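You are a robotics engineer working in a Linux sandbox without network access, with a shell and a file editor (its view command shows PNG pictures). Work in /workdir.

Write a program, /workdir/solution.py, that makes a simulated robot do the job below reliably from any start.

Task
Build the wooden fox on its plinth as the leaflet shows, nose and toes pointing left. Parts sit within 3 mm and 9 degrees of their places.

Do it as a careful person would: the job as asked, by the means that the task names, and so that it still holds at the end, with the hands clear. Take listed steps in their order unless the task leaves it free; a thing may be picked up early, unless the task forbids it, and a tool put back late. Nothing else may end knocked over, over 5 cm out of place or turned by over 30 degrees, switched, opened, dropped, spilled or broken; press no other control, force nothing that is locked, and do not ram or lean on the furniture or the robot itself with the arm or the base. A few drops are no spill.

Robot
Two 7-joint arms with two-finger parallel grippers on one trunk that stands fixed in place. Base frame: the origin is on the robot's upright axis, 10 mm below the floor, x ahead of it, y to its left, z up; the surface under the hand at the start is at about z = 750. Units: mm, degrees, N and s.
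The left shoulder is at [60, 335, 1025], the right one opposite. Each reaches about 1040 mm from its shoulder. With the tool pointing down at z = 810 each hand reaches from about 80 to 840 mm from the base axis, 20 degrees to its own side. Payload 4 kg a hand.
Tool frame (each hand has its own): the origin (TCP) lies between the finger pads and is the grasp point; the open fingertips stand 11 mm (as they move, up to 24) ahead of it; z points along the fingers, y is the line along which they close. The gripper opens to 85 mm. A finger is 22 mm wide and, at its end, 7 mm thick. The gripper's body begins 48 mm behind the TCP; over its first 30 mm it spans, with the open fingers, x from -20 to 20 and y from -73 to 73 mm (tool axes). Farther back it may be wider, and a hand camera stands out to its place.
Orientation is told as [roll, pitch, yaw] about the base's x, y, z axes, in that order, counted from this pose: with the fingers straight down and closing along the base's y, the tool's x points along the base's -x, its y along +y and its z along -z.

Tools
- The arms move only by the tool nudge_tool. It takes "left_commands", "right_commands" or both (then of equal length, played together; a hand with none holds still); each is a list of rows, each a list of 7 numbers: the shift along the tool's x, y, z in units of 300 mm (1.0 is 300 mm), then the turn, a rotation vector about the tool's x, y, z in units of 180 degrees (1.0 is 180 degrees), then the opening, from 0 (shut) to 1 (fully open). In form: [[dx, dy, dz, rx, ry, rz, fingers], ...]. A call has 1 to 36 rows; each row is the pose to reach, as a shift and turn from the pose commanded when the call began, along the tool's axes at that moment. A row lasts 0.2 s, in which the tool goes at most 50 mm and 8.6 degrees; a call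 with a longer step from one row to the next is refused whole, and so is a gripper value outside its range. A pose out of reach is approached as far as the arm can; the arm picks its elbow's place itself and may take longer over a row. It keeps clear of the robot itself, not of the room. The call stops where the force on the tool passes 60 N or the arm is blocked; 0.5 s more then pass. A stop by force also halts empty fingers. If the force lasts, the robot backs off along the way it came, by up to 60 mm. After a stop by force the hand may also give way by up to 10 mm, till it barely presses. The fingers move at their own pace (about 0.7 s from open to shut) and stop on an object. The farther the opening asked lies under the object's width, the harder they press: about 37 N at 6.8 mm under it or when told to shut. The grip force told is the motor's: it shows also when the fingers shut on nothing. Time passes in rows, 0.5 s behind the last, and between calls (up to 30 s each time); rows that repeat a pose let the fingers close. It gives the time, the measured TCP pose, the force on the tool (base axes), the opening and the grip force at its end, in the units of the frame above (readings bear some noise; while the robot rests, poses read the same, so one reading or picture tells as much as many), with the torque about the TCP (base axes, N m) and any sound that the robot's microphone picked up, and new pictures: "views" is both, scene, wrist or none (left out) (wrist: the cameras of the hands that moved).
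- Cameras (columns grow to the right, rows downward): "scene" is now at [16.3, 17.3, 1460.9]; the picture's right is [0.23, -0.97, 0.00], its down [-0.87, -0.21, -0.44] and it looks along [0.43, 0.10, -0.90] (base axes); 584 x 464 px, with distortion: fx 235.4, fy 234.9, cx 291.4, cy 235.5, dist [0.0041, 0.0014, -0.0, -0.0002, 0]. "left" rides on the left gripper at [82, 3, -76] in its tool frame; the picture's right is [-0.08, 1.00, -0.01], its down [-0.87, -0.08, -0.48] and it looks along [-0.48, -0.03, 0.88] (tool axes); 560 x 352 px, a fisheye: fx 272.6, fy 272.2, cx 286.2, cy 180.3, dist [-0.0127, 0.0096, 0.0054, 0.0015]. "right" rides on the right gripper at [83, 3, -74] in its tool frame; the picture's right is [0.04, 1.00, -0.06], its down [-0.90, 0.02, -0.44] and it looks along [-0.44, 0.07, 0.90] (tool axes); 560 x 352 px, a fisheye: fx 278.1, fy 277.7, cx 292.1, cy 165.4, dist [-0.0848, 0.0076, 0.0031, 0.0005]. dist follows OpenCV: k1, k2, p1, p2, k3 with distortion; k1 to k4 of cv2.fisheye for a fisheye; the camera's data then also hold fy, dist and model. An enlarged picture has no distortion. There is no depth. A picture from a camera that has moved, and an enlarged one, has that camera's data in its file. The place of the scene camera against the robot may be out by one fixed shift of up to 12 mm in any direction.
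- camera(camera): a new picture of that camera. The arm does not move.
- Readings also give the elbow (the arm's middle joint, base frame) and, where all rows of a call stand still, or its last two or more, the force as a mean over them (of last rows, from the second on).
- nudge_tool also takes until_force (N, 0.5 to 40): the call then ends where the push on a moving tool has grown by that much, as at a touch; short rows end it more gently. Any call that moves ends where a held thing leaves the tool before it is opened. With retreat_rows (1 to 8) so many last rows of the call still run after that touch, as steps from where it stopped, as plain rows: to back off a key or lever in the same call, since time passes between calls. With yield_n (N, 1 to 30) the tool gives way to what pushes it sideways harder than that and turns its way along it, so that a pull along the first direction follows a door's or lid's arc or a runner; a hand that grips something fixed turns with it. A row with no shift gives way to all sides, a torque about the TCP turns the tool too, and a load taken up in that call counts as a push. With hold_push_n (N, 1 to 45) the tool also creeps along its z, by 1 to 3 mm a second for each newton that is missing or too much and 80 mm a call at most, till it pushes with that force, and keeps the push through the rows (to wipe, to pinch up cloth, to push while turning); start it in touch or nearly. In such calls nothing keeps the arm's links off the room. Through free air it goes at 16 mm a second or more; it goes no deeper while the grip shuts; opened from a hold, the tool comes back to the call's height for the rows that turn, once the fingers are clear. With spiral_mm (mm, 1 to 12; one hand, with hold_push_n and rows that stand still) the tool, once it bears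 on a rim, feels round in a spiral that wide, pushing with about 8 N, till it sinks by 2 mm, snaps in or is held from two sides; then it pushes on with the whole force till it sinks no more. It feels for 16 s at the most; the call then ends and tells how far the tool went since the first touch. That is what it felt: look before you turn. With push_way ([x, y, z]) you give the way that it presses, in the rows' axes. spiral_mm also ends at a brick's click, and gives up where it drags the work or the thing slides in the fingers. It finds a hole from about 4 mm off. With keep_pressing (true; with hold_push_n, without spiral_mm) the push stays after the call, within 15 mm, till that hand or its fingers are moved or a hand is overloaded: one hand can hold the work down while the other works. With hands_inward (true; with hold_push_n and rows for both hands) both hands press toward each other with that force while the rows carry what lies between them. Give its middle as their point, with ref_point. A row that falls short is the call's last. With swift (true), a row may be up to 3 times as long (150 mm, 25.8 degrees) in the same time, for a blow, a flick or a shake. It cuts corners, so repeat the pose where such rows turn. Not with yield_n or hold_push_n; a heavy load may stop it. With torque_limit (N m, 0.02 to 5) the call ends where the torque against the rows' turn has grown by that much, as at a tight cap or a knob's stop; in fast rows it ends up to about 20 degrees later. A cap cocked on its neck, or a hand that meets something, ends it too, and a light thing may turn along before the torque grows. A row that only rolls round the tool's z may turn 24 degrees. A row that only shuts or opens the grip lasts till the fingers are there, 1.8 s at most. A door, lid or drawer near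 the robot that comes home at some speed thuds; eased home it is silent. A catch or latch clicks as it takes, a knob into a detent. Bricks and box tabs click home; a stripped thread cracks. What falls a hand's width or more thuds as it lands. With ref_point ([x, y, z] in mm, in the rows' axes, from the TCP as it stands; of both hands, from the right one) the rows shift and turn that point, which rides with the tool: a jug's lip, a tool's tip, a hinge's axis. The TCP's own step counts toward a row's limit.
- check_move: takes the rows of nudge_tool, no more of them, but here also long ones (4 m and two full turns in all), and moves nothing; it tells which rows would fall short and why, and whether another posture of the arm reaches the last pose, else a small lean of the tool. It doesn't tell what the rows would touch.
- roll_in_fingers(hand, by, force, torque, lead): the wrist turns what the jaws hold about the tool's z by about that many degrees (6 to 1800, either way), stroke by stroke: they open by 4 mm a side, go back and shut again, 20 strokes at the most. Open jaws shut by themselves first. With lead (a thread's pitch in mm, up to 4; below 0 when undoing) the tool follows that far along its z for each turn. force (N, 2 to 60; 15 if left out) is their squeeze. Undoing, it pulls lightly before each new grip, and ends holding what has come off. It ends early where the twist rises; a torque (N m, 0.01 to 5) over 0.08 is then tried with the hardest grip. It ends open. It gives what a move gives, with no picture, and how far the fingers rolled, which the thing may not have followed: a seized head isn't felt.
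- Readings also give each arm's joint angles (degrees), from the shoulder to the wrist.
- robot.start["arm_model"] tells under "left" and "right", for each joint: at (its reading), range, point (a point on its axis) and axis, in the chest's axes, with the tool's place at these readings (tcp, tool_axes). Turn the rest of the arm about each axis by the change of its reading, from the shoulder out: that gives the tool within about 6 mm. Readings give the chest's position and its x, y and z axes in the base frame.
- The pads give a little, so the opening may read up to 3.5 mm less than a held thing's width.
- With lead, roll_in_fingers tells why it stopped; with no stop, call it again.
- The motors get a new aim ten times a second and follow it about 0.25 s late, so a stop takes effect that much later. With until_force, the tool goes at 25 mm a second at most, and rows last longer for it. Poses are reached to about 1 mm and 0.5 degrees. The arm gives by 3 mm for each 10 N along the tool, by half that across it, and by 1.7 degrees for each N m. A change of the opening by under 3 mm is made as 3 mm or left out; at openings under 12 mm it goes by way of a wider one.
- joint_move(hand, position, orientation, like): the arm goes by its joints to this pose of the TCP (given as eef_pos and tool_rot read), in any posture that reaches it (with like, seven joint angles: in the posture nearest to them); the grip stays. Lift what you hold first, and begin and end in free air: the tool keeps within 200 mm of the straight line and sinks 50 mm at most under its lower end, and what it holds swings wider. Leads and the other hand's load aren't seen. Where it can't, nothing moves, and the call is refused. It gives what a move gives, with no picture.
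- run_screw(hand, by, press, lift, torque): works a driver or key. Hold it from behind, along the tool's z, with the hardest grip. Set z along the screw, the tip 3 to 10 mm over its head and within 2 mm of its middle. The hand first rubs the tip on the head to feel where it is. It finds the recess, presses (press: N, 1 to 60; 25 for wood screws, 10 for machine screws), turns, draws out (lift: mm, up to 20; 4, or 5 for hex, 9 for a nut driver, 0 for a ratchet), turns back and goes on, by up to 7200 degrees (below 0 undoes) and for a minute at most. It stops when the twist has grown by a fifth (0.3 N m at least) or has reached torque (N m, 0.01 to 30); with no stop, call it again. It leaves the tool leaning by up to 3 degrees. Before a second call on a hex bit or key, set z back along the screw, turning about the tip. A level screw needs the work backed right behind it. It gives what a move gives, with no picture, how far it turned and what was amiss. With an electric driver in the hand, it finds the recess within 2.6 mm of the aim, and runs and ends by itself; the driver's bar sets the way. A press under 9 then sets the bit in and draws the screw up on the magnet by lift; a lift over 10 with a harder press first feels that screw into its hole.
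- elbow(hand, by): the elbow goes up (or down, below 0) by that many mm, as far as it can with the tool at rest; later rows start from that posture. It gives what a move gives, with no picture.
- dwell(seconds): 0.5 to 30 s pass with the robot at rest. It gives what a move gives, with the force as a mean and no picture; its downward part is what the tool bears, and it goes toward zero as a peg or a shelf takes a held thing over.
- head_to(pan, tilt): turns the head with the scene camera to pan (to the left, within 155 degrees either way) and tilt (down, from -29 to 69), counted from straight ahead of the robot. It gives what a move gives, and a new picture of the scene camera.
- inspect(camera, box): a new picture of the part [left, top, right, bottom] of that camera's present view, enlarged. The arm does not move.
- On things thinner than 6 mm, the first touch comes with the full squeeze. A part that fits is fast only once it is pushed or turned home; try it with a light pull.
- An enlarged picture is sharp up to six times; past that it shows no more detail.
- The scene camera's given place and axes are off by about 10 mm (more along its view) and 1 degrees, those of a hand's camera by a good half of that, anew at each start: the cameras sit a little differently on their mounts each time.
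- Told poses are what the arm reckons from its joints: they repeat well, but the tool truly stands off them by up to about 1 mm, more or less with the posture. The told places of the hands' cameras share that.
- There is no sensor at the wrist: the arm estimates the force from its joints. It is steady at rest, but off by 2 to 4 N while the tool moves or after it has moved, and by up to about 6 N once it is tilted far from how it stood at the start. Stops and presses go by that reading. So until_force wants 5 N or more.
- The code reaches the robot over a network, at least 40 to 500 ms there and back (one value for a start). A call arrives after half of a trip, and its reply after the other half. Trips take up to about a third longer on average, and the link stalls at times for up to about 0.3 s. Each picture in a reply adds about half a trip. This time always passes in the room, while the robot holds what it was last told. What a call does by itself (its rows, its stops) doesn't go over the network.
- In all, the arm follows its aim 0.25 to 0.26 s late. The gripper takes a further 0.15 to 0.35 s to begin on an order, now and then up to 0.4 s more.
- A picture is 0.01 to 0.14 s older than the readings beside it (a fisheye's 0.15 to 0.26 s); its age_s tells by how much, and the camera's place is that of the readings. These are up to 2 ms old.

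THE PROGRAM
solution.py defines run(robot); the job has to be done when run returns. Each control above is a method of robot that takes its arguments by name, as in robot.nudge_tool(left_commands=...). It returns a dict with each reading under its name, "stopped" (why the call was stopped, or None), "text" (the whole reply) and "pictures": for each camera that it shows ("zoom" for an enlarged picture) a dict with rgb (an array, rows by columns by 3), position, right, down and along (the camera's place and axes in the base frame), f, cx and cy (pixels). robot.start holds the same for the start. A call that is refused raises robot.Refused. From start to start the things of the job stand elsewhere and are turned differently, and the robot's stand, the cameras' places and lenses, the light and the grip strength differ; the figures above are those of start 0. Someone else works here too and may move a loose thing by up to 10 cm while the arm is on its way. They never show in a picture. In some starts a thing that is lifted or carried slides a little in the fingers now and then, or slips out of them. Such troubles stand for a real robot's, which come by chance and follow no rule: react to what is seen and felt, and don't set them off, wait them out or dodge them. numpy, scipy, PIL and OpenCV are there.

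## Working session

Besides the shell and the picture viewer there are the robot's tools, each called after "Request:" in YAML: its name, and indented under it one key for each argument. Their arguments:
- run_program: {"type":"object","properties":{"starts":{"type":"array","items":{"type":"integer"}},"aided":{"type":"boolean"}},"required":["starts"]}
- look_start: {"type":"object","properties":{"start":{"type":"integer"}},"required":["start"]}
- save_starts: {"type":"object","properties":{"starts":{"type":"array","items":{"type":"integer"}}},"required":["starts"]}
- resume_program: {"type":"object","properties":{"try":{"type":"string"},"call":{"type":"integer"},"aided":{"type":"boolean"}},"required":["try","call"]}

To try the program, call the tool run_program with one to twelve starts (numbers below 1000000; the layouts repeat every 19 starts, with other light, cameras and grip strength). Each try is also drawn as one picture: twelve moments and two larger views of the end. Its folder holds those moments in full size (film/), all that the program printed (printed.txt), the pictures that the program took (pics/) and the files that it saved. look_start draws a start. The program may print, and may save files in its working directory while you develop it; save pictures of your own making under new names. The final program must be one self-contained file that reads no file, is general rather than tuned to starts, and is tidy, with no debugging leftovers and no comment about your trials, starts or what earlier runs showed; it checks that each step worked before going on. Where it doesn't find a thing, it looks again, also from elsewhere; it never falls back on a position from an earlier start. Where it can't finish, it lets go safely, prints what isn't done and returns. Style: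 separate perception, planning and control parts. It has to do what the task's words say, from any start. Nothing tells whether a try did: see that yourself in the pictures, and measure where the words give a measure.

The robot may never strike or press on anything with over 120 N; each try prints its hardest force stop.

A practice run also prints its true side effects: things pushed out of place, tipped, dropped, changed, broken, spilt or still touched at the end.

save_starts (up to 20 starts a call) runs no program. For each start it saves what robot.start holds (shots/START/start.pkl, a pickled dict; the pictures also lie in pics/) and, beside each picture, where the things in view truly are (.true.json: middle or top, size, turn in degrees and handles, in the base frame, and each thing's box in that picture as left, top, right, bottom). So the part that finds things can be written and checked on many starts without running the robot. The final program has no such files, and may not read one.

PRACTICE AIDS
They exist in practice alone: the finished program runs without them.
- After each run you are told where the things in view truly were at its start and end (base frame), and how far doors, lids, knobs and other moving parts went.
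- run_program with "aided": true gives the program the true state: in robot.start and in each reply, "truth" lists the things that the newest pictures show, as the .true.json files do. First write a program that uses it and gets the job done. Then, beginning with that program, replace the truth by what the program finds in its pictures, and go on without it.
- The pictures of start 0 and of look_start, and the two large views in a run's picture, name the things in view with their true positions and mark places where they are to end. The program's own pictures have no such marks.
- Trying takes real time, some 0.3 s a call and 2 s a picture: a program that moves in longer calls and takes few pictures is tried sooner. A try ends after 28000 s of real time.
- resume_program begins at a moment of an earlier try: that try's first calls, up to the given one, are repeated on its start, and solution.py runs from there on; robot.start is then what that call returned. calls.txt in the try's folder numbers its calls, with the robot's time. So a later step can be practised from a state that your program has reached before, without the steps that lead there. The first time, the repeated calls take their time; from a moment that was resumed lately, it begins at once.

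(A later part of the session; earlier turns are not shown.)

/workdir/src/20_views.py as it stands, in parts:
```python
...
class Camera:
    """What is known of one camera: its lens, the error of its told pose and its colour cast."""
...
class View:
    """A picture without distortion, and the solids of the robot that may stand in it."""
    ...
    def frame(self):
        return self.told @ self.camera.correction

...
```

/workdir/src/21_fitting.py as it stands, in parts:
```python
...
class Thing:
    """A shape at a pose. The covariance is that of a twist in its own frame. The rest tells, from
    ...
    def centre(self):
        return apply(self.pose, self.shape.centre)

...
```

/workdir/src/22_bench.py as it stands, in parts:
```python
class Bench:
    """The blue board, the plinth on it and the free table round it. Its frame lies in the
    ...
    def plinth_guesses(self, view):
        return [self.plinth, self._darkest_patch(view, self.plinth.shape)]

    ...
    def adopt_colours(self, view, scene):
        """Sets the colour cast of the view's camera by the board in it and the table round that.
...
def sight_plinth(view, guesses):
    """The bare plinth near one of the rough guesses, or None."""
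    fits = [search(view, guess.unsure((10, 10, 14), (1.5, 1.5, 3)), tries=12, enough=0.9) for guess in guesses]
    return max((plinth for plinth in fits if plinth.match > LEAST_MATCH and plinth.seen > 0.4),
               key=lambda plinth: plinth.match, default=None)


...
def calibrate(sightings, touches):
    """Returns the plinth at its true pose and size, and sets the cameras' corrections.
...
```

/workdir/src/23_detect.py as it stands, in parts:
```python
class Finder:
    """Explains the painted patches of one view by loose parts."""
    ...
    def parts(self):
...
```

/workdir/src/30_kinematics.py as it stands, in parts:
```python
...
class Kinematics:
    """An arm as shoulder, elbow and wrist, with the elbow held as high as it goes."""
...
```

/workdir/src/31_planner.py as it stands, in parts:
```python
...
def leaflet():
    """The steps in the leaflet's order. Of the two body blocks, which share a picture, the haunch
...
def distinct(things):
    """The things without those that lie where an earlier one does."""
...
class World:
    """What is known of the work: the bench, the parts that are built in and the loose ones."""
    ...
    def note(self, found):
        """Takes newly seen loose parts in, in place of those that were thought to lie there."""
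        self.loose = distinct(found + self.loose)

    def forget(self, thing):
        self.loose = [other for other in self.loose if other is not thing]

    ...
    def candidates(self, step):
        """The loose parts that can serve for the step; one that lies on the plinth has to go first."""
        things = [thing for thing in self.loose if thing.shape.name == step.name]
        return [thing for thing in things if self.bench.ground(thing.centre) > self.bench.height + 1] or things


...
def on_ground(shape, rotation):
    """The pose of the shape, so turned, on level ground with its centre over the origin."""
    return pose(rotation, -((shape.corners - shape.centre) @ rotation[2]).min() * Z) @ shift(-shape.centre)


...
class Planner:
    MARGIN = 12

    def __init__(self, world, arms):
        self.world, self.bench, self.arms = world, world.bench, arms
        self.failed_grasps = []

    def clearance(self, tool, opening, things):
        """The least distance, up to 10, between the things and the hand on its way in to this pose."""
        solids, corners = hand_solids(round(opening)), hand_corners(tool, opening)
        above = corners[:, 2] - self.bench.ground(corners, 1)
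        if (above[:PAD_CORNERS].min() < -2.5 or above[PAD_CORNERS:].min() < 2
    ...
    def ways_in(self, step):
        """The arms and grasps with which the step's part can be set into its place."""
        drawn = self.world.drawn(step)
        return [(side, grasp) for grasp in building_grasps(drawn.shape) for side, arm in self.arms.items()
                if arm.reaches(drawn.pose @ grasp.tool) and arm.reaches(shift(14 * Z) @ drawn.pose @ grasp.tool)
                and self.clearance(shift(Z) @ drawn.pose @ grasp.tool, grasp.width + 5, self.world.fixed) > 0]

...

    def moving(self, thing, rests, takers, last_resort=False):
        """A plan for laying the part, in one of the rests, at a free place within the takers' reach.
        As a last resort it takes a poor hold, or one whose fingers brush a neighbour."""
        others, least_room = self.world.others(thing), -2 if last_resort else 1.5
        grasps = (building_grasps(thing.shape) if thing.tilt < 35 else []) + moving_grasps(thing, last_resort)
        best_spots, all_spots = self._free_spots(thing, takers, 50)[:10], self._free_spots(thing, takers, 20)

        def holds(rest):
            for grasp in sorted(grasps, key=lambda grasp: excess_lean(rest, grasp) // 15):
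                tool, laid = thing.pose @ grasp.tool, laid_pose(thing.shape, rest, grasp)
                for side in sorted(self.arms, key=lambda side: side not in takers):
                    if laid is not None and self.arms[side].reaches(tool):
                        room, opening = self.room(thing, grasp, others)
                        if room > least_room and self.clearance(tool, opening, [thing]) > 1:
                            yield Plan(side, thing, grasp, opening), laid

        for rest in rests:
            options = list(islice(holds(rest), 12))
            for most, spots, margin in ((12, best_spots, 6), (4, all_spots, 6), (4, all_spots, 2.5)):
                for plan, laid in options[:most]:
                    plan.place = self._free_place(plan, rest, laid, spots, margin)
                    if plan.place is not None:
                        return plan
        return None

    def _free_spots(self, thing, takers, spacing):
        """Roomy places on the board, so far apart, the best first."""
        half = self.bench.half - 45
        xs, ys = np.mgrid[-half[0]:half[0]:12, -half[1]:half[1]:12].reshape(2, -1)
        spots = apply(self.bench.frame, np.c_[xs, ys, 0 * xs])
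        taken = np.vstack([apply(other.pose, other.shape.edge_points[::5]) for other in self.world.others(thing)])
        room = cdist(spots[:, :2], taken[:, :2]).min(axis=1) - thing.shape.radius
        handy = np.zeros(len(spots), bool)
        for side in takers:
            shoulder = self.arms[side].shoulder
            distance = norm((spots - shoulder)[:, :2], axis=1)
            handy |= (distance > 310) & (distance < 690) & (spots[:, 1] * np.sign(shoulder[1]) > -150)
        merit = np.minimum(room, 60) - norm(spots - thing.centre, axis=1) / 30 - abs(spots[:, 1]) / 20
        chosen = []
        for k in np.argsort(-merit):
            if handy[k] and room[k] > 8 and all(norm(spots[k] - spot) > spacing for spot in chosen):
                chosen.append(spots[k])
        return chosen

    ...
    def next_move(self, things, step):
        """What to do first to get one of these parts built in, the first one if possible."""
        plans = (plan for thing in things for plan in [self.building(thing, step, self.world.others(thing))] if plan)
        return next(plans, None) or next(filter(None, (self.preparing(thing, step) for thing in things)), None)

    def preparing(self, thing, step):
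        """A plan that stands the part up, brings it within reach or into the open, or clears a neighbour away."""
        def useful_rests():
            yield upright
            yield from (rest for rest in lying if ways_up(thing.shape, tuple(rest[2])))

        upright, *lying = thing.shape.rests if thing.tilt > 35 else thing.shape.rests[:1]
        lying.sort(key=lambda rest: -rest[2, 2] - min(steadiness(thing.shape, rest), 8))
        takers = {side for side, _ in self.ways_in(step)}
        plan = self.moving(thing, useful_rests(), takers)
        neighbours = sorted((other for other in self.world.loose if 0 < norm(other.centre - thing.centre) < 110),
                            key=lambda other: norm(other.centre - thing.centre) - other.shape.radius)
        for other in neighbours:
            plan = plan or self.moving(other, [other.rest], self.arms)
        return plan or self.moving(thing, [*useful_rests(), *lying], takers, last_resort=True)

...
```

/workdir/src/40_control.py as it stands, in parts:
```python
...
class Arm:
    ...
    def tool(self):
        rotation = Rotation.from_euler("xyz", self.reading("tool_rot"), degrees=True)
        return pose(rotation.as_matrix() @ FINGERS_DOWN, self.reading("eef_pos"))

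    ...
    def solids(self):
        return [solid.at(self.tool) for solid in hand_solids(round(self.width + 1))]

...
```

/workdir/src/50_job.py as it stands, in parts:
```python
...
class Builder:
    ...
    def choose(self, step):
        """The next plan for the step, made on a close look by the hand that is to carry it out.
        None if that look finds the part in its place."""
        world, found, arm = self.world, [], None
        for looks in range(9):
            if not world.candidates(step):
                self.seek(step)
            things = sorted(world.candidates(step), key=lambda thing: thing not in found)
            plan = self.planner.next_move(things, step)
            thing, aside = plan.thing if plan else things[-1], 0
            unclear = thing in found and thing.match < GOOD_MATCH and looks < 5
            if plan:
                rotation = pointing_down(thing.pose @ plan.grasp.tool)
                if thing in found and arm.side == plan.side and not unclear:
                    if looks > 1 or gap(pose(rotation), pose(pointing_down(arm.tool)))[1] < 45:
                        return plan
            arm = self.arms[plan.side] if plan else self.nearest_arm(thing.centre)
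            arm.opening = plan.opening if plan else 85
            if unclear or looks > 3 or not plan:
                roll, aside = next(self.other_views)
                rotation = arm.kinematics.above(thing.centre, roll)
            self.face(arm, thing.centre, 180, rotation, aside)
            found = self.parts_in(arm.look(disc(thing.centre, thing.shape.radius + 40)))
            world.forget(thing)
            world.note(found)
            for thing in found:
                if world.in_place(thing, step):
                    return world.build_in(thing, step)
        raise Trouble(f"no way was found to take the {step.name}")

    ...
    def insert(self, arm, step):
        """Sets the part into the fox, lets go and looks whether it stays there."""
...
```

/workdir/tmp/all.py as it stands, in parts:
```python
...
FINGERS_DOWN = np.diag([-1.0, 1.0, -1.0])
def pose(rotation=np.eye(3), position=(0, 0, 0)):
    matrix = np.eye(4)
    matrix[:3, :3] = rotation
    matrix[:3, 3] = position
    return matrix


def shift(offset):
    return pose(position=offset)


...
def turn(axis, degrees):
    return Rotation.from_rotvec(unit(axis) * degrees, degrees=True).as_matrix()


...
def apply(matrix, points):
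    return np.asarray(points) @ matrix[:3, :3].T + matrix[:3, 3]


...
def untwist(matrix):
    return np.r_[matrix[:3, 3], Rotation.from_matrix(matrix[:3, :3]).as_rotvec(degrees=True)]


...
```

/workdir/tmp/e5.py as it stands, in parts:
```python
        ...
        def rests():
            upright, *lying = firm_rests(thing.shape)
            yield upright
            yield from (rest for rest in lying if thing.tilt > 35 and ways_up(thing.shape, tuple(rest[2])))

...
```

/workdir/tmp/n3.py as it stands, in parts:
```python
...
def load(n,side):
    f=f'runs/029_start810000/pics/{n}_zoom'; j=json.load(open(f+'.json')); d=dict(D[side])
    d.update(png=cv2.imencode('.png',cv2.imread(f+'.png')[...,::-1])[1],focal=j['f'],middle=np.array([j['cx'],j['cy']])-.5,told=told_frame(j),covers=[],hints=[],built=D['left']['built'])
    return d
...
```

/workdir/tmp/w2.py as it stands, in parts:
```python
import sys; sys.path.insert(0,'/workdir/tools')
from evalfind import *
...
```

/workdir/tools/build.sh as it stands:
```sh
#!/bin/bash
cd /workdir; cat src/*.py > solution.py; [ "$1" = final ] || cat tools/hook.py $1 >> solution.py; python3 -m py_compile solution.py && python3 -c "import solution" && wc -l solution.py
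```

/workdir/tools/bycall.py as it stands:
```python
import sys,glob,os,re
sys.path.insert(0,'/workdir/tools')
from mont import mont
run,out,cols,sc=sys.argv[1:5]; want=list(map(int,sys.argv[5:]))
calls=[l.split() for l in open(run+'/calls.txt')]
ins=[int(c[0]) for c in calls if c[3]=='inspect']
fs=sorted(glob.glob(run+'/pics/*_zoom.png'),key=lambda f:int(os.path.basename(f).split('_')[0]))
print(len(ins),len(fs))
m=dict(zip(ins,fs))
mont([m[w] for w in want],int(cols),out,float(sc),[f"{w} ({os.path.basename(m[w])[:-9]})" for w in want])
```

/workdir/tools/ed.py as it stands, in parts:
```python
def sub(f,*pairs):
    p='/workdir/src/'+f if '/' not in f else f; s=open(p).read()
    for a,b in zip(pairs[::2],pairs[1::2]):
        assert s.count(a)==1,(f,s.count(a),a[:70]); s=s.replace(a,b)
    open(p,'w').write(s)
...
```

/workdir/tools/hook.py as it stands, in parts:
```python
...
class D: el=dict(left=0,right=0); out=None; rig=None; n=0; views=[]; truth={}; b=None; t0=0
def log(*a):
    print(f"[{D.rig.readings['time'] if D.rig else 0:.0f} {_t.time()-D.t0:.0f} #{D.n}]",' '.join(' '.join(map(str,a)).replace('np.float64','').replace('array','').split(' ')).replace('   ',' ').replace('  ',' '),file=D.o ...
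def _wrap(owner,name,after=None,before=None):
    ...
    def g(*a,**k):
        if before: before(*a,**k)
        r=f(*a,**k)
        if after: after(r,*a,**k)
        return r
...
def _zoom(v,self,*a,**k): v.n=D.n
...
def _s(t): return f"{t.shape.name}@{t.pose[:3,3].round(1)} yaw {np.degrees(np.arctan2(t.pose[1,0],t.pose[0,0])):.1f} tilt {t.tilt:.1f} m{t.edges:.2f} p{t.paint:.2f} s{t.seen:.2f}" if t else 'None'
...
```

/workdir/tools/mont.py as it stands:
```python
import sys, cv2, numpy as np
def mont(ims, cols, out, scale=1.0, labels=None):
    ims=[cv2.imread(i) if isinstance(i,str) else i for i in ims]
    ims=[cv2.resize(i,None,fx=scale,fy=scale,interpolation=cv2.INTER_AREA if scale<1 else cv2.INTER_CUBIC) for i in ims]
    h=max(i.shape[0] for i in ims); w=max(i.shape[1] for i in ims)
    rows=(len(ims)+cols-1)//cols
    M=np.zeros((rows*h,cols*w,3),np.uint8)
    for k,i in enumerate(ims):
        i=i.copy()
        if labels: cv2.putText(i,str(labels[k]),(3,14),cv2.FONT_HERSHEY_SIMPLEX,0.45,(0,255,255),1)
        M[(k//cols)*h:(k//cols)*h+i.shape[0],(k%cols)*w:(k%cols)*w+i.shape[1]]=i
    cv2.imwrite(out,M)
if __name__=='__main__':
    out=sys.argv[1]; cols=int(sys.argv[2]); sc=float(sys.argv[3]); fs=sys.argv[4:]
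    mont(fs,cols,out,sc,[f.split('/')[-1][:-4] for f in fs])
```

View /workdir/tmp/a.png

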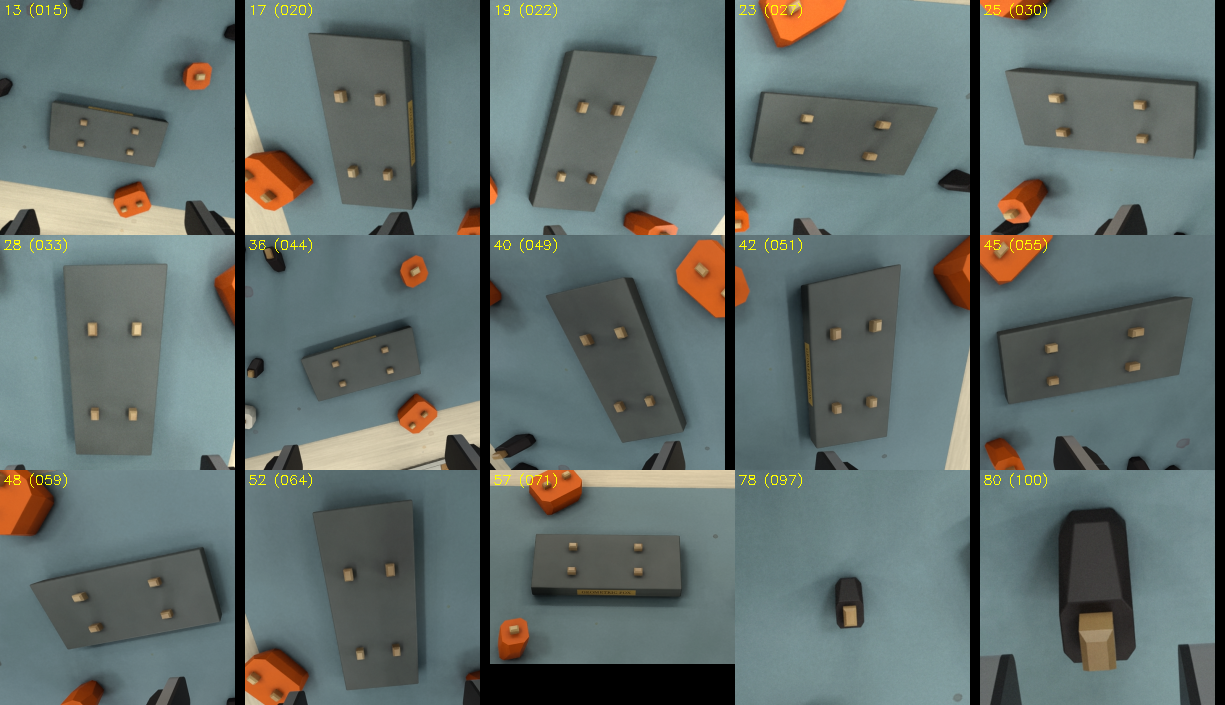

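```bash
cd /workdir && ls shots | head -3; cat src/30_kinematics.py; cat > tmp/replay.py <<'E'
import sys,glob,json,os,pickle
sys.path.insert(0,'/workdir')
import numpy as np, cv2
np.set_printoptions(precision=2,suppress=True,linewidth=200)
exec(''.join(open(f).read() for f in sorted(glob.glob('/workdir/src/*.py'))))
run=sys.argv[1]
def pic(f):
    d=json.load(open(f[:-4]+'.json')); d['rgb']=cv2.imread(f)[...,::-1].copy(); return d
start=pickle.load(open(sorted(glob.glob('/workdir/shots/*/start.pkl'))[0],'rb'))
P=run+'/pics/'
zooms=iter(sorted(glob.glob(P+'*_zoom.png'),key=lambda f:int(os.path.basename(f).split('_')[0])))
def s(t): return f"{t.shape.name}@{t.pose[:3,3].round(1)} yaw {np.degrees(np.arctan2(t.pose[1,0],t.pose[0,0])):.1f} tilt {t.tilt:.1f} m{t.edges:.2f} p{t.paint:.2f} s{t.seen:.2f}" if t else 'None'
picture=pic(sorted(glob.glob(P+'*_scene.png'))[1])
overview=View(picture,Camera('scene',picture))
bench,sightings,touches=Bench(overview),[],{}
print(bench.frame[:3,3],bench.half,bench.low,bench.high)
def sighted(view,guesses):
    plinth=sight_plinth(view,guesses); print(view.camera.name,s(plinth))
    if plinth:
        seen=inv(view.frame)@plinth.pose
        sightings.append((view,pose(seen[:3,:3],seen[:3,3]/plinth.shape.scale)))
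        bench.plinth=calibrate(sightings,touches)
    return bool(plinth)
cams={}
for side,f,t in (('left','001_left.png',776.97),('right','002_right.png',775.97)):
    cams[side]=cam=Camera(side,pic(P+f)); found=0
    for k in range(6):
        view=View(pic(next(zooms)),cam)
        if not found: bench.adopt_colours(view,overview.camera)
        found+=sighted(view,[bench.plinth] if found else bench.plinth_guesses(view))
    touches[cam]=t; bench.plinth=calibrate(sightings,touches)
view=View(pic(next(zooms)),overview.camera); sighted(view,bench.plinth_guesses(view))
bench=Bench(overview,bench.plinth)
print(s(bench.plinth),bench.plinth.shape.scale,bench.frame[:3,3],bench.half,bench.low,bench.high)
world=World(bench); planner=Planner(world,{side:Kinematics(start,side) for side in cams})
found=[]
for k in range(10):
    found+=Finder(View(pic(next(zooms)),overview.camera),list(world.shapes.values()),bench,[],[]).parts()
world.loose=distinct(sorted(found,key=lambda t:-t.match*t.seen))
for t in world.loose: print(s(t))
step=leaflet()[0]
w=planner.ways_in(step); print(len(w),[(side,untwist(g.tool@pose(FINGERS_DOWN)).round()) for side,g in w][:8])
p=planner.next_move(world.candidates(step),step); print(p and (p.side,s(p.thing),p.place))
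pickle.dump((overview.camera.correction,bench.plinth.pose,bench.plinth.shape.scale),open('/workdir/tmp/replay.pkl','wb'))
E
python3 tmp/replay.py runs/037_start960013
```

```text
0
1
10

# ======================================================================================
# Planning
# ======================================================================================

class Kinematics:
    """An arm as shoulder, elbow and wrist, with the elbow held as high as it goes."""

    def __init__(self, start, side):
        model = start["arm_model"][side]
        chest = pose(np.array(start["chest axes"]).T, start["chest position"])
        self.shoulder, elbow, wrist = apply(chest, model["point"])[1::2]
        self.upper = norm(elbow - self.shoulder)
        self.fore = norm(wrist - elbow)
        self.hand = norm(apply(chest, model["tcp"]) - wrist)
        self.span = self.upper + self.fore - 4
        hinge = np.array(model["tool_axes"]) @ model["axis"][5]
        self.roll_sign = np.sign(np.dot(model["tool_axes"][2], model["axis"][6]))
        self.roll_zero = self.roll_sign * model["at"][6] + np.degrees(np.arctan2(hinge[1], hinge[0]))

    def wrist(self, tool):
        return tool[:3, 3] - self.hand * tool[:3, 2]

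    def stretch(self, tool):
        return norm(self.wrist(tool) - self.shoulder)

    def elbow(self, tool):
        line = unit(self.wrist(tool) - self.shoulder)
        length = np.clip(self.stretch(tool), 150, self.span)
        along = (self.upper ** 2 - self.fore ** 2 + length ** 2) / (2 * length)
        rise = np.sqrt(self.upper ** 2 - along ** 2)
        return self.shoulder + along * line + rise * unit(Z - line[2] * line)

    def wrist_angles(self, tool):
        """The last three joints: twist of the forearm, bend of the wrist, roll of the hand."""
        elbow = self.elbow(tool)
        forearm = unit(self.wrist(tool) - elbow)
        hinge = np.cross(forearm, tool[:3, 2])
        roll = self.roll_zero - np.degrees(np.arctan2(hinge @ tool[:3, 1], hinge @ tool[:3, 0]))
        return (angle_between(hinge, np.cross(elbow - self.shoulder, forearm)),
                angle_between(forearm, tool[:3, 2]), (roll + 180) % 360 - 180)

    def reaches(self, tool):
        """Whether the arm gets there within its joints' ranges, clear of the trunk and the other arm."""
        twisted, bend, roll = self.wrist_angles(tool)
        ahead, aside, _ = self.wrist(tool)
        return (270 < self.stretch(tool) < self.span and twisted < 92 and 30 < bend < 114 and abs(roll) < 168
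                and ahead > 170 and aside * np.sign(self.shoulder[1]) > -185)

    def eased(self, tool, pivot=None):
        """The pose leaned about the pivot, or else its TCP, just enough to come within reach."""
        pivot = tool[:3, 3] if pivot is None else pivot
        axis = np.cross(pivot - self.shoulder, Z) * (1 if self.stretch(tool) > 400 else -1)
        for lean in range(0, 41, 2):
            leaned = pose(turn(axis, lean), pivot) @ shift(-pivot) @ tool
            if 265 < self.stretch(leaned) < self.span and self.wrist_angles(leaned)[1] < 114:
                return leaned
        return tool

    def rolled(self, tool, roll):
        """The pose turned about its z so that the last joint reads the given angle."""
        return tool @ pose(turn(Z, roll - self.wrist_angles(tool)[2]))

    def above(self, point, roll):
        """The rotation of a hand that points down at the point with this angle of its last joint."""
        return self.rolled(pose(FINGERS_DOWN, point + 150 * Z), roll)[:3, :3]

    def aside(self, work):
        """Where the hand waits: before its shoulder, or farther out if the work lies to its side."""
        return self.shoulder + [410, work[1] if work[1] * self.shoulder[1] > 0 else 0, 55]

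    def sweep(self, start, goal, start_roll):
        """Poses along the line from start to goal that turn the way the last joint allows.
        A wide swing of the hand goes by way of pointing down, where the wrist is well bent."""
        first, last = self.wrist_angles(start)[2], self.wrist_angles(goal)[2]
        first += 360 * round((start_roll - first) / 360)
        before, after = start[:3, 2], goal[:3, 2]
        midway = -Z if angle_between(before, after) > 40 else unit(before + after)
        lean = 2 * max(angle_between(before, midway), angle_between(after, midway))
        count = int(max(gap(start, goal)[0] / 42, lean / 6, abs(last - first) / 15)) + 1
        path = []
        for share in np.arange(1, count + 1) / count:
            pointing = midway + ramp(share, 0.5, 0) * (before - midway) + ramp(share, 0.5, 1) * (after - midway)
            tool = pose(turn_between(before, pointing) @ start[:3, :3], (start + share * (goal - start))[:3, 3])
            path.append(self.rolled(self.eased(tool), first + share * (last - first)))
        return path
[471.4   15.43 750.  ] [165.81 394.89] [-201.81 -640.89] [337.81 637.89]
left plinth@[521.2  48.3 741.3] yaw -91.1 tilt 0.5 m0.66 p0.96 s1.00
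left plinth@[520.1  47.9 752.4] yaw -91.3 tilt 1.2 m0.67 p0.96 s1.00
left plinth@[516.6  43.5 756.1] yaw -90.5 tilt 0.7 m0.64 p0.99 s1.00
left plinth@[513.6  43.3 753.9] yaw -90.7 tilt 0.5 m0.74 p0.99 s1.00
left None
left plinth@[513.2  44.7 754.7] yaw -90.9 tilt 0.6 m0.82 p0.99 s1.00
right plinth@[515.7  45.  750.8] yaw -91.4 tilt 0.8 m0.68 p0.97 s1.00
right plinth@[512.8  43.  758.7] yaw -90.7 tilt 0.7 m0.66 p0.98 s1.00
right plinth@[512.9  43.5 759.1] yaw -91.1 tilt 0.3 m0.71 p0.96 s1.00
right plinth@[512.5  43.7 757.3] yaw -90.6 tilt 0.6 m0.69 p0.98 s1.00
right plinth@[512.8  45.1 758.7] yaw -90.8 tilt 0.3 m0.80 p1.00 s1.00
right plinth@[513.2  44.4 758.4] yaw -90.9 tilt 0.6 m0.85 p0.99 s1.00
scene plinth@[520.9  53.3 744.7] yaw -90.7 tilt 0.1 m0.65 p0.94 s1.00
plinth@[513.5  44.2 757.9] yaw -90.9 tilt 0.0 m0.00 p0.00 s0.00 0.927729096531028 [466.73   5.35 757.89] [166.76 396.29] [-202.76 -645.29] [344.76 639.29]
ear@[510.5 275.3 757.8] yaw 79.3 tilt 0.0 m0.90 p0.89 s1.00
back@[596.  312.7 757.5] yaw 55.0 tilt 0.3 m0.89 p0.97 s1.00
ear@[ 470.1 -348.5  757.8] yaw 110.3 tilt 0.0 m0.88 p0.89 s1.00
haunch@[635.8  63.8 749.4] yaw -55.4 tilt 0.1 m0.86 p0.97 s1.00
tail@[410.  108.9 757.6] yaw -78.5 tilt 0.2 m0.85 p0.94 s1.00
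neck@[ 541.7 -211.2  757.6] yaw -119.7 tilt 0.1 m0.85 p0.91 s1.00
foreleg@[333.3 293.8 757.8] yaw 105.0 tilt 0.1 m0.84 p0.90 s1.00
paw@[ 472.4 -152.2  757.8] yaw -26.5 tilt 0.0 m0.83 p0.76 s1.00
chest@[515.8 405.3 748.9] yaw -149.6 tilt 0.1 m0.82 p0.97 s1.00
paw@[341.6 -56.8 757.8] yaw 173.9 tilt 0.0 m0.79 p0.89 s1.00
paw@[355.  147.3 757.8] yaw 83.5 tilt 0.0 m0.79 p0.96 s1.00
thigh@[ 569.1 -254.2  757.8] yaw -22.5 tilt 0.1 m0.77 p0.92 s1.00
tip@[ 532.7 -333.1  757.7] yaw -42.6 tilt 0.0 m0.77 p0.99 s1.00
paw@[319.  -98.6 757.8] yaw 136.4 tilt 0.1 m0.75 p0.95 s1.00
head@[ 416.  -292.   757.4] yaw 155.3 tilt 0.2 m0.74 p0.94 s1.00
foreleg@[383.5 364.6 757.7] yaw -113.4 tilt 0.1 m0.73 p0.90 s1.00
thigh@[319.9  38.4 757.7] yaw 94.2 tilt 0.1 m0.71 p0.96 s1.00
paw@[484.9 -76.5 775.6] yaw -1.7 tilt 119.4 m0.59 p0.84 s0.55
60 [('left', array([-1.,  0., 34.,  0.,  0.,  0.])), ('right', array([-1.,  0., 34.,  0.,  0.,  0.])), ('left', array([ -1.,   0.,  34.,   0.,   0., 180.])), ('right', array([ -1.,   0.,  34.,   0.,   0., 180.])), ('left', array([-6.,  0., 34.,  0.,  0.,  0.])), ('right', array([-6.,  0., 34.,  0.,  0.,  0.])), ('left', array([ 4.,  0., 34.,  0.,  0.,  0.])), ('right', array([ 4.,  0., 34.,  0.,  0.,  0.]))]
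('left', 'paw@[ 472.4 -152.2  757.8] yaw -26.5 tilt 0.0 m0.83 p0.76 s1.00', array([[   0.94,   -0.34,    0.  ,  442.49],
       [   0.34,    0.94,    0.  , -152.6 ],
       [   0.  ,    0.  ,    1.  ,  757.89],
       [   0.  ,    0.  ,    0.  ,    1.  ]]))
```

```bash
cd /workdir && cat src/23_detect.py; python3 tools/bycall.py runs/037_start960013 tmp/a.png 3 0.7 60 61 62
```

```text
class Finder:
    """Explains the painted patches of one view by loose parts."""

    def __init__(self, view, shapes, bench, known, hints=()):
        self.view, self.shapes, self.bench = view, shapes, bench
        self.known, self.hints = [bench.plinth, *known], hints
        self.coarse = view.camera.name == "scene"
        self.pixel = view.pixel_size(view.on_plane(view.size / 2, bench.height))
        pixels = np.dstack(np.meshgrid(*map(np.arange, view.size)))
        places = view.on_plane(pixels, bench.height - bench.THICKNESS)
        off_table = bench.beyond_table(places) > -3
        slab, *tenons = bench.plinth.solids
        top = Solid(slab.corners[slab.corners[:, 2] > bench.plinth.centre[2]], slab.planes)
        on_plinth = cv2.erode(view.silhouette([top]), self._disc(2)) > 0
        self.blind = (off_table | self._covered(view.covers, 5) | self._covered(solids_of(known) + tenons, 2.5)
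                      | (self._covered([slab], 2.5) & ~on_plinth))
        on_board = bench.beyond_board(places) < -12
        pale = self._covered(solids_of(hint for hint in hints if np.mean(hint.shape.face_paints == WHITE) > 0.6), 1)
        self._mask_white_table((bench.beyond_board(places) > 0) & ~pale)
        if not self.coarse:
            orange, wood, blue = (view.paints[..., paint] for paint in (ORANGE, WOOD, BLUE))
            # A warm white looks like the table: it counts only on the board and where a white part was seen.
            warm_white = (on_board | pale) * wood * (1 - orange)
            # A well-lit black is no darker than a shadow on the board, but it is not blue.
            lit_black = (on_board & ~self._covered([slab], 2.5)) * (1 - blue - orange) * ramp(view.light, -0.35, -0.6)
            self.view = view.repainted(WHITE, warm_white).repainted(BLACK, lit_black)
        self.paints = self.view.paints[..., :WOOD].copy()
        if (on_plinth & ~self.blind).any():
            value = view.rgb.max(axis=2)
            light = value[on_plinth] / np.median(value[on_plinth & ~self.blind])
            self.paints[on_plinth, BLACK] *= ramp(light, 0.7, 0.5)
            self.paints[on_plinth, WHITE] *= ramp(light, 1.25, 1.45)

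    def _disc(self, radius):
        return cv2.getStructuringElement(cv2.MORPH_ELLIPSE, (2 * int(round(radius / self.pixel)) + 1,) * 2)

    def _covered(self, solids, margin):
        return cv2.dilate(self.view.silhouette(solids), self._disc(margin)) > 0

    def _mask_white_table(self, table):
        """A pale or overlit table passes for white. Of white patches on it that are too long for
        a part, the prevailing shade is left out."""
        white, shade = table & (self.view.paints[..., WHITE] > 0.3), warmth(self.view.smooth)
        for _ in range(4):
            patch = self._largest_patch(white & ~self.blind, 2500)
            if patch is None:
                break
            if max(cv2.minAreaRect(np.argwhere(patch).astype(np.float32))[1]) * self.pixel > 100:
                self.blind |= patch & white & (abs(shade - np.median(shade[patch & ~self.blind])) < 0.035)
            else:
                white &= ~patch

    def parts(self):
        found = []
        open_pixels = self.paints.sum(axis=2) > 0.5
        for _ in range(30):
            patch = self._largest_patch(open_pixels & ~self.blind)
            if patch is None:
                break
            thing = self._explain(patch)
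            explained = self._covered(thing.solids, 1.5) if thing else np.zeros_like(patch)
            if (explained & patch).sum() * self.pixel ** 2 < 60:
                open_pixels &= ~patch
                continue
            found.append(thing)
            self.known.append(thing)
            self.blind |= explained
        return found

    def _largest_patch(self, mask, least_area=100):
        mask = cv2.morphologyEx(mask.astype(np.uint8), cv2.MORPH_OPEN, self._disc(1.2))
        _, labels, stats, _ = cv2.connectedComponentsWithStats(cv2.morphologyEx(mask, cv2.MORPH_CLOSE, self._disc(2)))
        areas = stats[1:, cv2.CC_STAT_AREA] * self.pixel ** 2
        return labels == areas.argmax() + 1 if areas.max(initial=0) > least_area else None

    def _explain(self, patch):
        """The part that best explains the patch, or one of the parts that make it up."""
        pixels = np.argwhere(patch)[:, ::-1]
        stride = max(int(5 / self.pixel), int(np.sqrt(len(pixels) / 120)))
        amounts = self.paints[patch].sum(axis=0)
        amounts += (cv2.dilate(patch.astype(np.uint8), np.ones((int(24 / self.pixel),) * 2)) & self.blind).sum()

        def merit(thing):
            if thing is None:
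                return 0
            share = (self._covered(thing.solids, 1) & patch).sum() / len(pixels)
            return thing.match + 0.3 * share + 0.04 * (thing.tilt < 25) - (share < 0.03)

        def best_of(guesses):
            fits = sorted(map(self._fit, guesses), key=merit, reverse=True)[:3]
            settled = [self._settled(thing) for thing in fits if thing.match > 0.3]
            return max([best, *filter(self._may_rest, settled)], key=merit)

        hints = [hint for hint in self.hints if (self.view.silhouette(hint.solids) & patch).any()]
        middle, scattered, best = pixels.mean(axis=0)[None], pixels[(pixels % stride == 0).all(axis=1)], None
        for spots, most, guesses in ((middle, 7, hints), (scattered, 14, [])):
            spots = spots[self.view.inside(spots, 14 / self.pixel)]
            best = best_of(guesses + (self._proposals(spots, amounts, most) if len(spots) else []))
            best = best and best_of(self._look_alikes(best))
            if best and best.match > GOOD_MATCH:
                break
        return best if best and best.match > LEAST_MATCH - 0.05 * self.coarse and best.seen > 0.5 else None

    @staticmethod
    def _look_alikes(thing):
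        """The part turned by quarters where it lies, and rolled over too if it is not upright."""
        axis = X if thing.tilt > 160 else Z
        rolls = [(0, 90), (0, 270), *product((0, 90, 180, 270), [180])] * int(thing.tilt > 35)
        return [Thing(thing.shape, pose(turn(Z, yaw) @ thing.pose[:3, :3] @ turn(axis, roll), thing.centre)
                      @ shift(-thing.shape.centre)) for yaw, roll in [(0, 0), (90, 0), (180, 0), (270, 0), *rolls]]

    def _settled(self, thing):
        """The part resting flat on the ground, unless the picture speaks against that."""
        def at_height(rotation, ground):
            height = ground - ((thing.shape.corners - thing.shape.centre) @ rotation[2]).min()
            centre = self.view.on_plane(self.view.project(thing.centre), height)
            return pose(rotation, centre) @ shift(-thing.shape.centre)

        rotation = thing.pose[:3, :3]
        level = turn_between(rotation @ thing.rest[2], Z) @ rotation
        grounds = {self.bench.ground(thing.centre, margin) for margin in (-6, 6)}
        guesses = [Thing(thing.shape, at_height(level, ground)) for ground in grounds]
        flat = max((fit(self.view, guess.unsure((1.5, 1.5, 0.4), (0.15, 0.15, 3)), self.known) for guess in guesses),
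                   key=lambda fitted: fitted.match)
        if flat.match > thing.match - (0.15 if self.coarse else 0.05):
            return flat
        if self.coarse:
            thing.pose = at_height(rotation, self.bench.ground(thing.centre))
        return thing

    def _may_rest(self, thing):
        """Whether the part is low enough to lie on the bench or another part, or is over the plinth."""
        bench = self.bench
        return thing.corners[:, 2].min() < bench.height + 40 or bench.ground(thing.centre, 20) > bench.height + 1

    def _fit(self, guess):
        at_edge = abs(self.bench.beyond_board(guess.centre)) < guess.shape.radius
        guess = guess.unsure(3, 8) if at_edge else guess.unsure((2.5, 2.5, 1.5), (4, 4, 8))
        return fit(self.view, guess, self.known)

    def _turns(self, shape, at_edge):
        """The ways in which the shape may lie; over the board's edge it may also lean."""
        yaws = Rotation.from_rotvec(np.outer(np.arange(0, 360, 12), Z), degrees=True).as_matrix()
        turns = [yaws @ rest for rest in shape.rests]
        if at_edge:
            turns += [turn(axis, lean) @ yaws for axis in self.bench.frame[:3, :2].T for lean in (-14, 14)]
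        return np.vstack(turns)

    def _proposals(self, spots, amounts, most):
        """Rough poses, centred on the spots, whose painted surface covers most of the like paint."""
        view, ranked = self.view, []
        evidence = np.where(self.blind[..., None], 0, 2 * self.paints - 1)
        evidence = cv2.GaussianBlur(evidence, (0, 0), 1.2 / self.pixel)
        places = view.on_plane(spots, self.bench.height + 12)
        place = places.mean(axis=0)
        to_pixels = view.project(place + np.eye(3)) - view.project(place)
        sight = unit(view.eye - place)
        magnification = norm(np.cross(*to_pixels.T))
        for shape in self.shapes:
            turns = self._turns(shape, abs(self.bench.beyond_board(places)).min() < shape.radius)
            painted = np.flatnonzero(shape.face_paints[:200] < WOOD)
            paints = shape.face_paints[painted]
            weights = np.maximum(sight @ turns @ shape.face_normals[painted].T, 0) * shape.area / 200 * magnification
            likely = (weights @ np.eye(WOOD)[paints] < 1.5 * amounts + 250 * magnification).all(axis=1)
            turns, weights = turns[likely], weights[likely]
            offsets = (shape.face_points[painted] - shape.centre) @ (turns.transpose(0, 2, 1) @ to_pixels)
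            middles = np.einsum("ijk,ij->ik", offsets, weights) / weights.sum(axis=1)[:, None]
            offsets = (offsets - middles[:, None]).round().astype(np.int32)
            scores = np.zeros((len(turns), len(spots)))
            for k, (column, row) in enumerate(spots.round().astype(np.int32)):
                rows = (offsets[..., 1] + row).clip(0, view.size[1] - 1)
                columns = (offsets[..., 0] + column).clip(0, view.size[0] - 1)
                scores[:, k] = (evidence[rows, columns, paints] * weights).sum(axis=1)
            best = scores.max(axis=1) * np.where(turns[:, 2, 2] > 0.9, 1.15, 1)
            ranked += [(best[k] / magnification, shape, turns[k], spots[scores[k].argmax()] - middles[k])
                       for k in np.argsort(-best)[:5 * most]]

        chosen = []
        for score, shape, rotation, pixel in sorted(ranked, key=lambda entry: -entry[0]):
            above_ground = -((shape.corners - shape.centre) @ rotation[2]).min()
            ground = self.bench.ground(view.on_plane(pixel, self.bench.height + above_ground))
            thing = Thing(shape, pose(rotation, view.on_plane(pixel, ground + above_ground)) @ shift(-shape.centre))
            alike = [gap(other.pose, thing.pose)[1] for other in chosen if other.shape is shape]
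            if score > 30 and len(chosen) < most and len(alike) < most / 2 and min(alike, default=180) > 25:
                chosen.append(thing)
        return chosen

59 59
```

View /workdir/tmp/a.png

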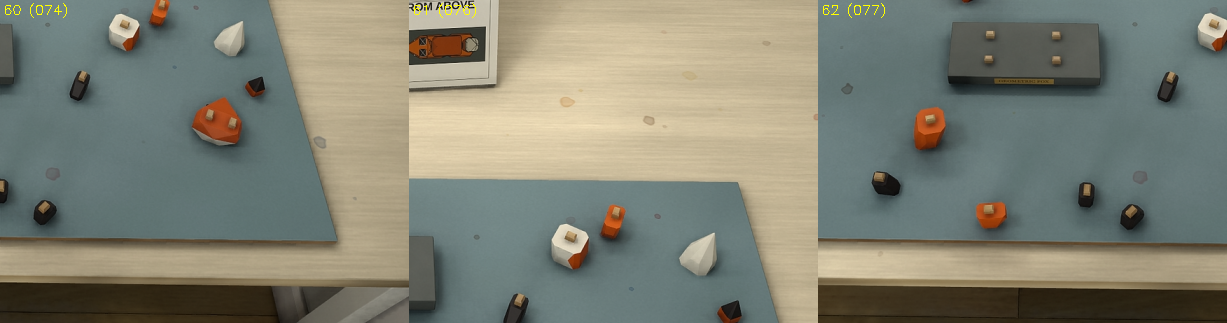

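```bash
cd /workdir && cat tools/ed.py | head -20; cat tmp/hook_stop.py; cat > tmp/e.py <<'E'
import sys; sys.path.insert(0,'/workdir/tools')
from ed import *
sub('src/50_job.py',
'''        world, found, arm = self.world, [], None
''','''        world, found, examined, arm = self.world, [], [], None
''',
'''            things = sorted(world.candidates(step), key=lambda thing: thing not in found)
            plan = self.planner.next_move(things, step)
''','''            things = sorted(world.candidates(step), key=lambda thing: (thing not in found, thing not in examined))
            plan = self.planner.next_move(things, step)
            # Nothing is cleared away for a part that has not been seen from close by.
            if plan and plan.thing not in things and things[-1] not in examined:
                plan = None
''',
'''            world.forget(thing)
            world.note(found)
''','''            examined += found
            world.forget(thing)
            world.note(found)
''')
sub('src/31_planner.py',
'''    MARGIN = 12
''','''    MARGIN = 12
    NEAR = 110
''',
'''    def moving(self, thing, rests, takers, last_resort=False):
        """A plan for laying the part, in one of the rests, at a free place within the takers' reach.
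        As a last resort it takes a poor hold, or one whose fingers brush a neighbour."""
''','''    def moving(self, thing, rests, takers, away_from=None, last_resort=False):
        """A plan for laying the part, in one of the rests, at a free place within the takers' reach.
        As a last resort it takes a poor hold, or one whose fingers brush a neighbour."""
''',
'''        best_spots, all_spots = self._free_spots(thing, takers, 50)[:10], self._free_spots(thing, takers, 20)
''','''        best_spots, all_spots = (self._free_spots(thing, takers, away_from, spacing) for spacing in (50, 20))
''',
'((12, best_spots, 6),','((12, best_spots[:10], 6),',
'''    def _free_spots(self, thing, takers, spacing):''','''    def _free_spots(self, thing, takers, away_from, spacing):''',
'''        merit = np.minimum(room, 60)''','''        if away_from:
            handy &= norm((spots - away_from.centre)[:, :2], axis=1) > self.NEAR + 10
        merit = np.minimum(room, 60)''',
'''        neighbours = sorted((other for other in self.world.loose if 0 < norm(other.centre - thing.centre) < 110),
''','''        neighbours = sorted((other for other in self.world.loose if 0 < norm(other.centre - thing.centre) < self.NEAR),
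''',
'self.moving(other, [other.rest], self.arms)','self.moving(other, [other.rest], self.arms, away_from=thing)')
E
python3 tmp/e.py; awk 'length>120' src/*.py; python3 tmp/replay.py runs/037_start960013 | tail -5
```

```text
def sub(f,*pairs):
    p='/workdir/src/'+f if '/' not in f else f; s=open(p).read()
    for a,b in zip(pairs[::2],pairs[1::2]):
        assert s.count(a)==1,(f,s.count(a),a[:70]); s=s.replace(a,b)
    open(p,'w').write(s)
def between(f,a,b,new):
    p='/workdir/src/'+f; s=open(p).read(); assert s.count(a)==1,(f,a); i=s.index(a); j=s.index(b,i+1) if b else len(s)
    open(p,'w').write(s[:i]+new+s[j:])

def _stop(self):
    if self.open_steps[0].name=='back': raise RuntimeError('stop after chest')
_wrap(Builder,'attempt',before=_stop)
def _tr(v,self,*a,**k):
    if D.b and D.b.open_steps and D.b.open_steps[0].name in('haunch','chest','thigh'):
        log('   truth',[t for t in D.truth if any(n in str(t.get('name')) for n in('haunch','chest','thigh'))])
_wrap(Rig,'zoom',_tr)
60 [('left', array([-1.,  0., 34.,  0.,  0.,  0.])), ('right', array([-1.,  0., 34.,  0.,  0.,  0.])), ('left', array([ -1.,   0.,  34.,   0.,   0., 180.])), ('right', array([ -1.,   0.,  34.,   0.,   0., 180.])), ('left', array([-6.,  0., 34.,  0.,  0.,  0.])), ('right', array([-6.,  0., 34.,  0.,  0.,  0.])), ('left', array([ 4.,  0., 34.,  0.,  0.,  0.])), ('right', array([ 4.,  0., 34.,  0.,  0.,  0.]))]
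('left', 'paw@[ 472.4 -152.2  757.8] yaw -26.5 tilt 0.0 m0.83 p0.76 s1.00', array([[   0.94,   -0.34,    0.  ,  406.38],
       [   0.34,    0.94,    0.  , -164.26],
       [   0.  ,    0.  ,    1.  ,  757.89],
       [   0.  ,    0.  ,    0.  ,    1.  ]]))
```

```bash
cd /workdir && cat > tmp/hook_phantom.py <<'E'

def _ph(r,self):
    if getattr(self,'_ph',0): return
    self._ph=1; w=self.world; P=self.bench.plinth
    rng=np.random.default_rng(int(P.pose[0,3]*100))
    c=P.shape.solids[0].corners; lo,hi=c.min(axis=0),c.max(axis=0)
    def put(name,p,rest):
        sh=w.shapes[name]
        t=Thing(sh,shift(p)@on_ground(sh,turn(Z,rng.uniform(0,360))@sh.rests[rest%len(sh.rests)])); t.edges,t.paint,t.seen=0.59,0.84,0.55
        w.loose=distinct(w.loose+[t]); log('PHANTOM',_s(t),t in w.loose)
    put('paw',apply(P.pose,np.array([hi[0]-3,lo[1]+3,4.])),2)
    put(rng.choice(['ear','thigh','foreleg']),apply(P.pose,np.array([lo[0]+3,rng.choice([lo[1]+3,hi[1]-3]),4.])),1)
    for k in range(3):
        o=w.loose[rng.integers(17)]; a=rng.uniform(0,6.3)
        put(rng.choice(['paw','ear','tip','foreleg','neck']),np.r_[o.centre[:2]+(o.shape.radius+12)*np.array([np.cos(a),np.sin(a)]),self.bench.height],rng.integers(3))
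_wrap(Builder,'survey',_ph)
E
tools/build.sh tmp/hook_phantom.py
```

```text
2187 solution.py
```

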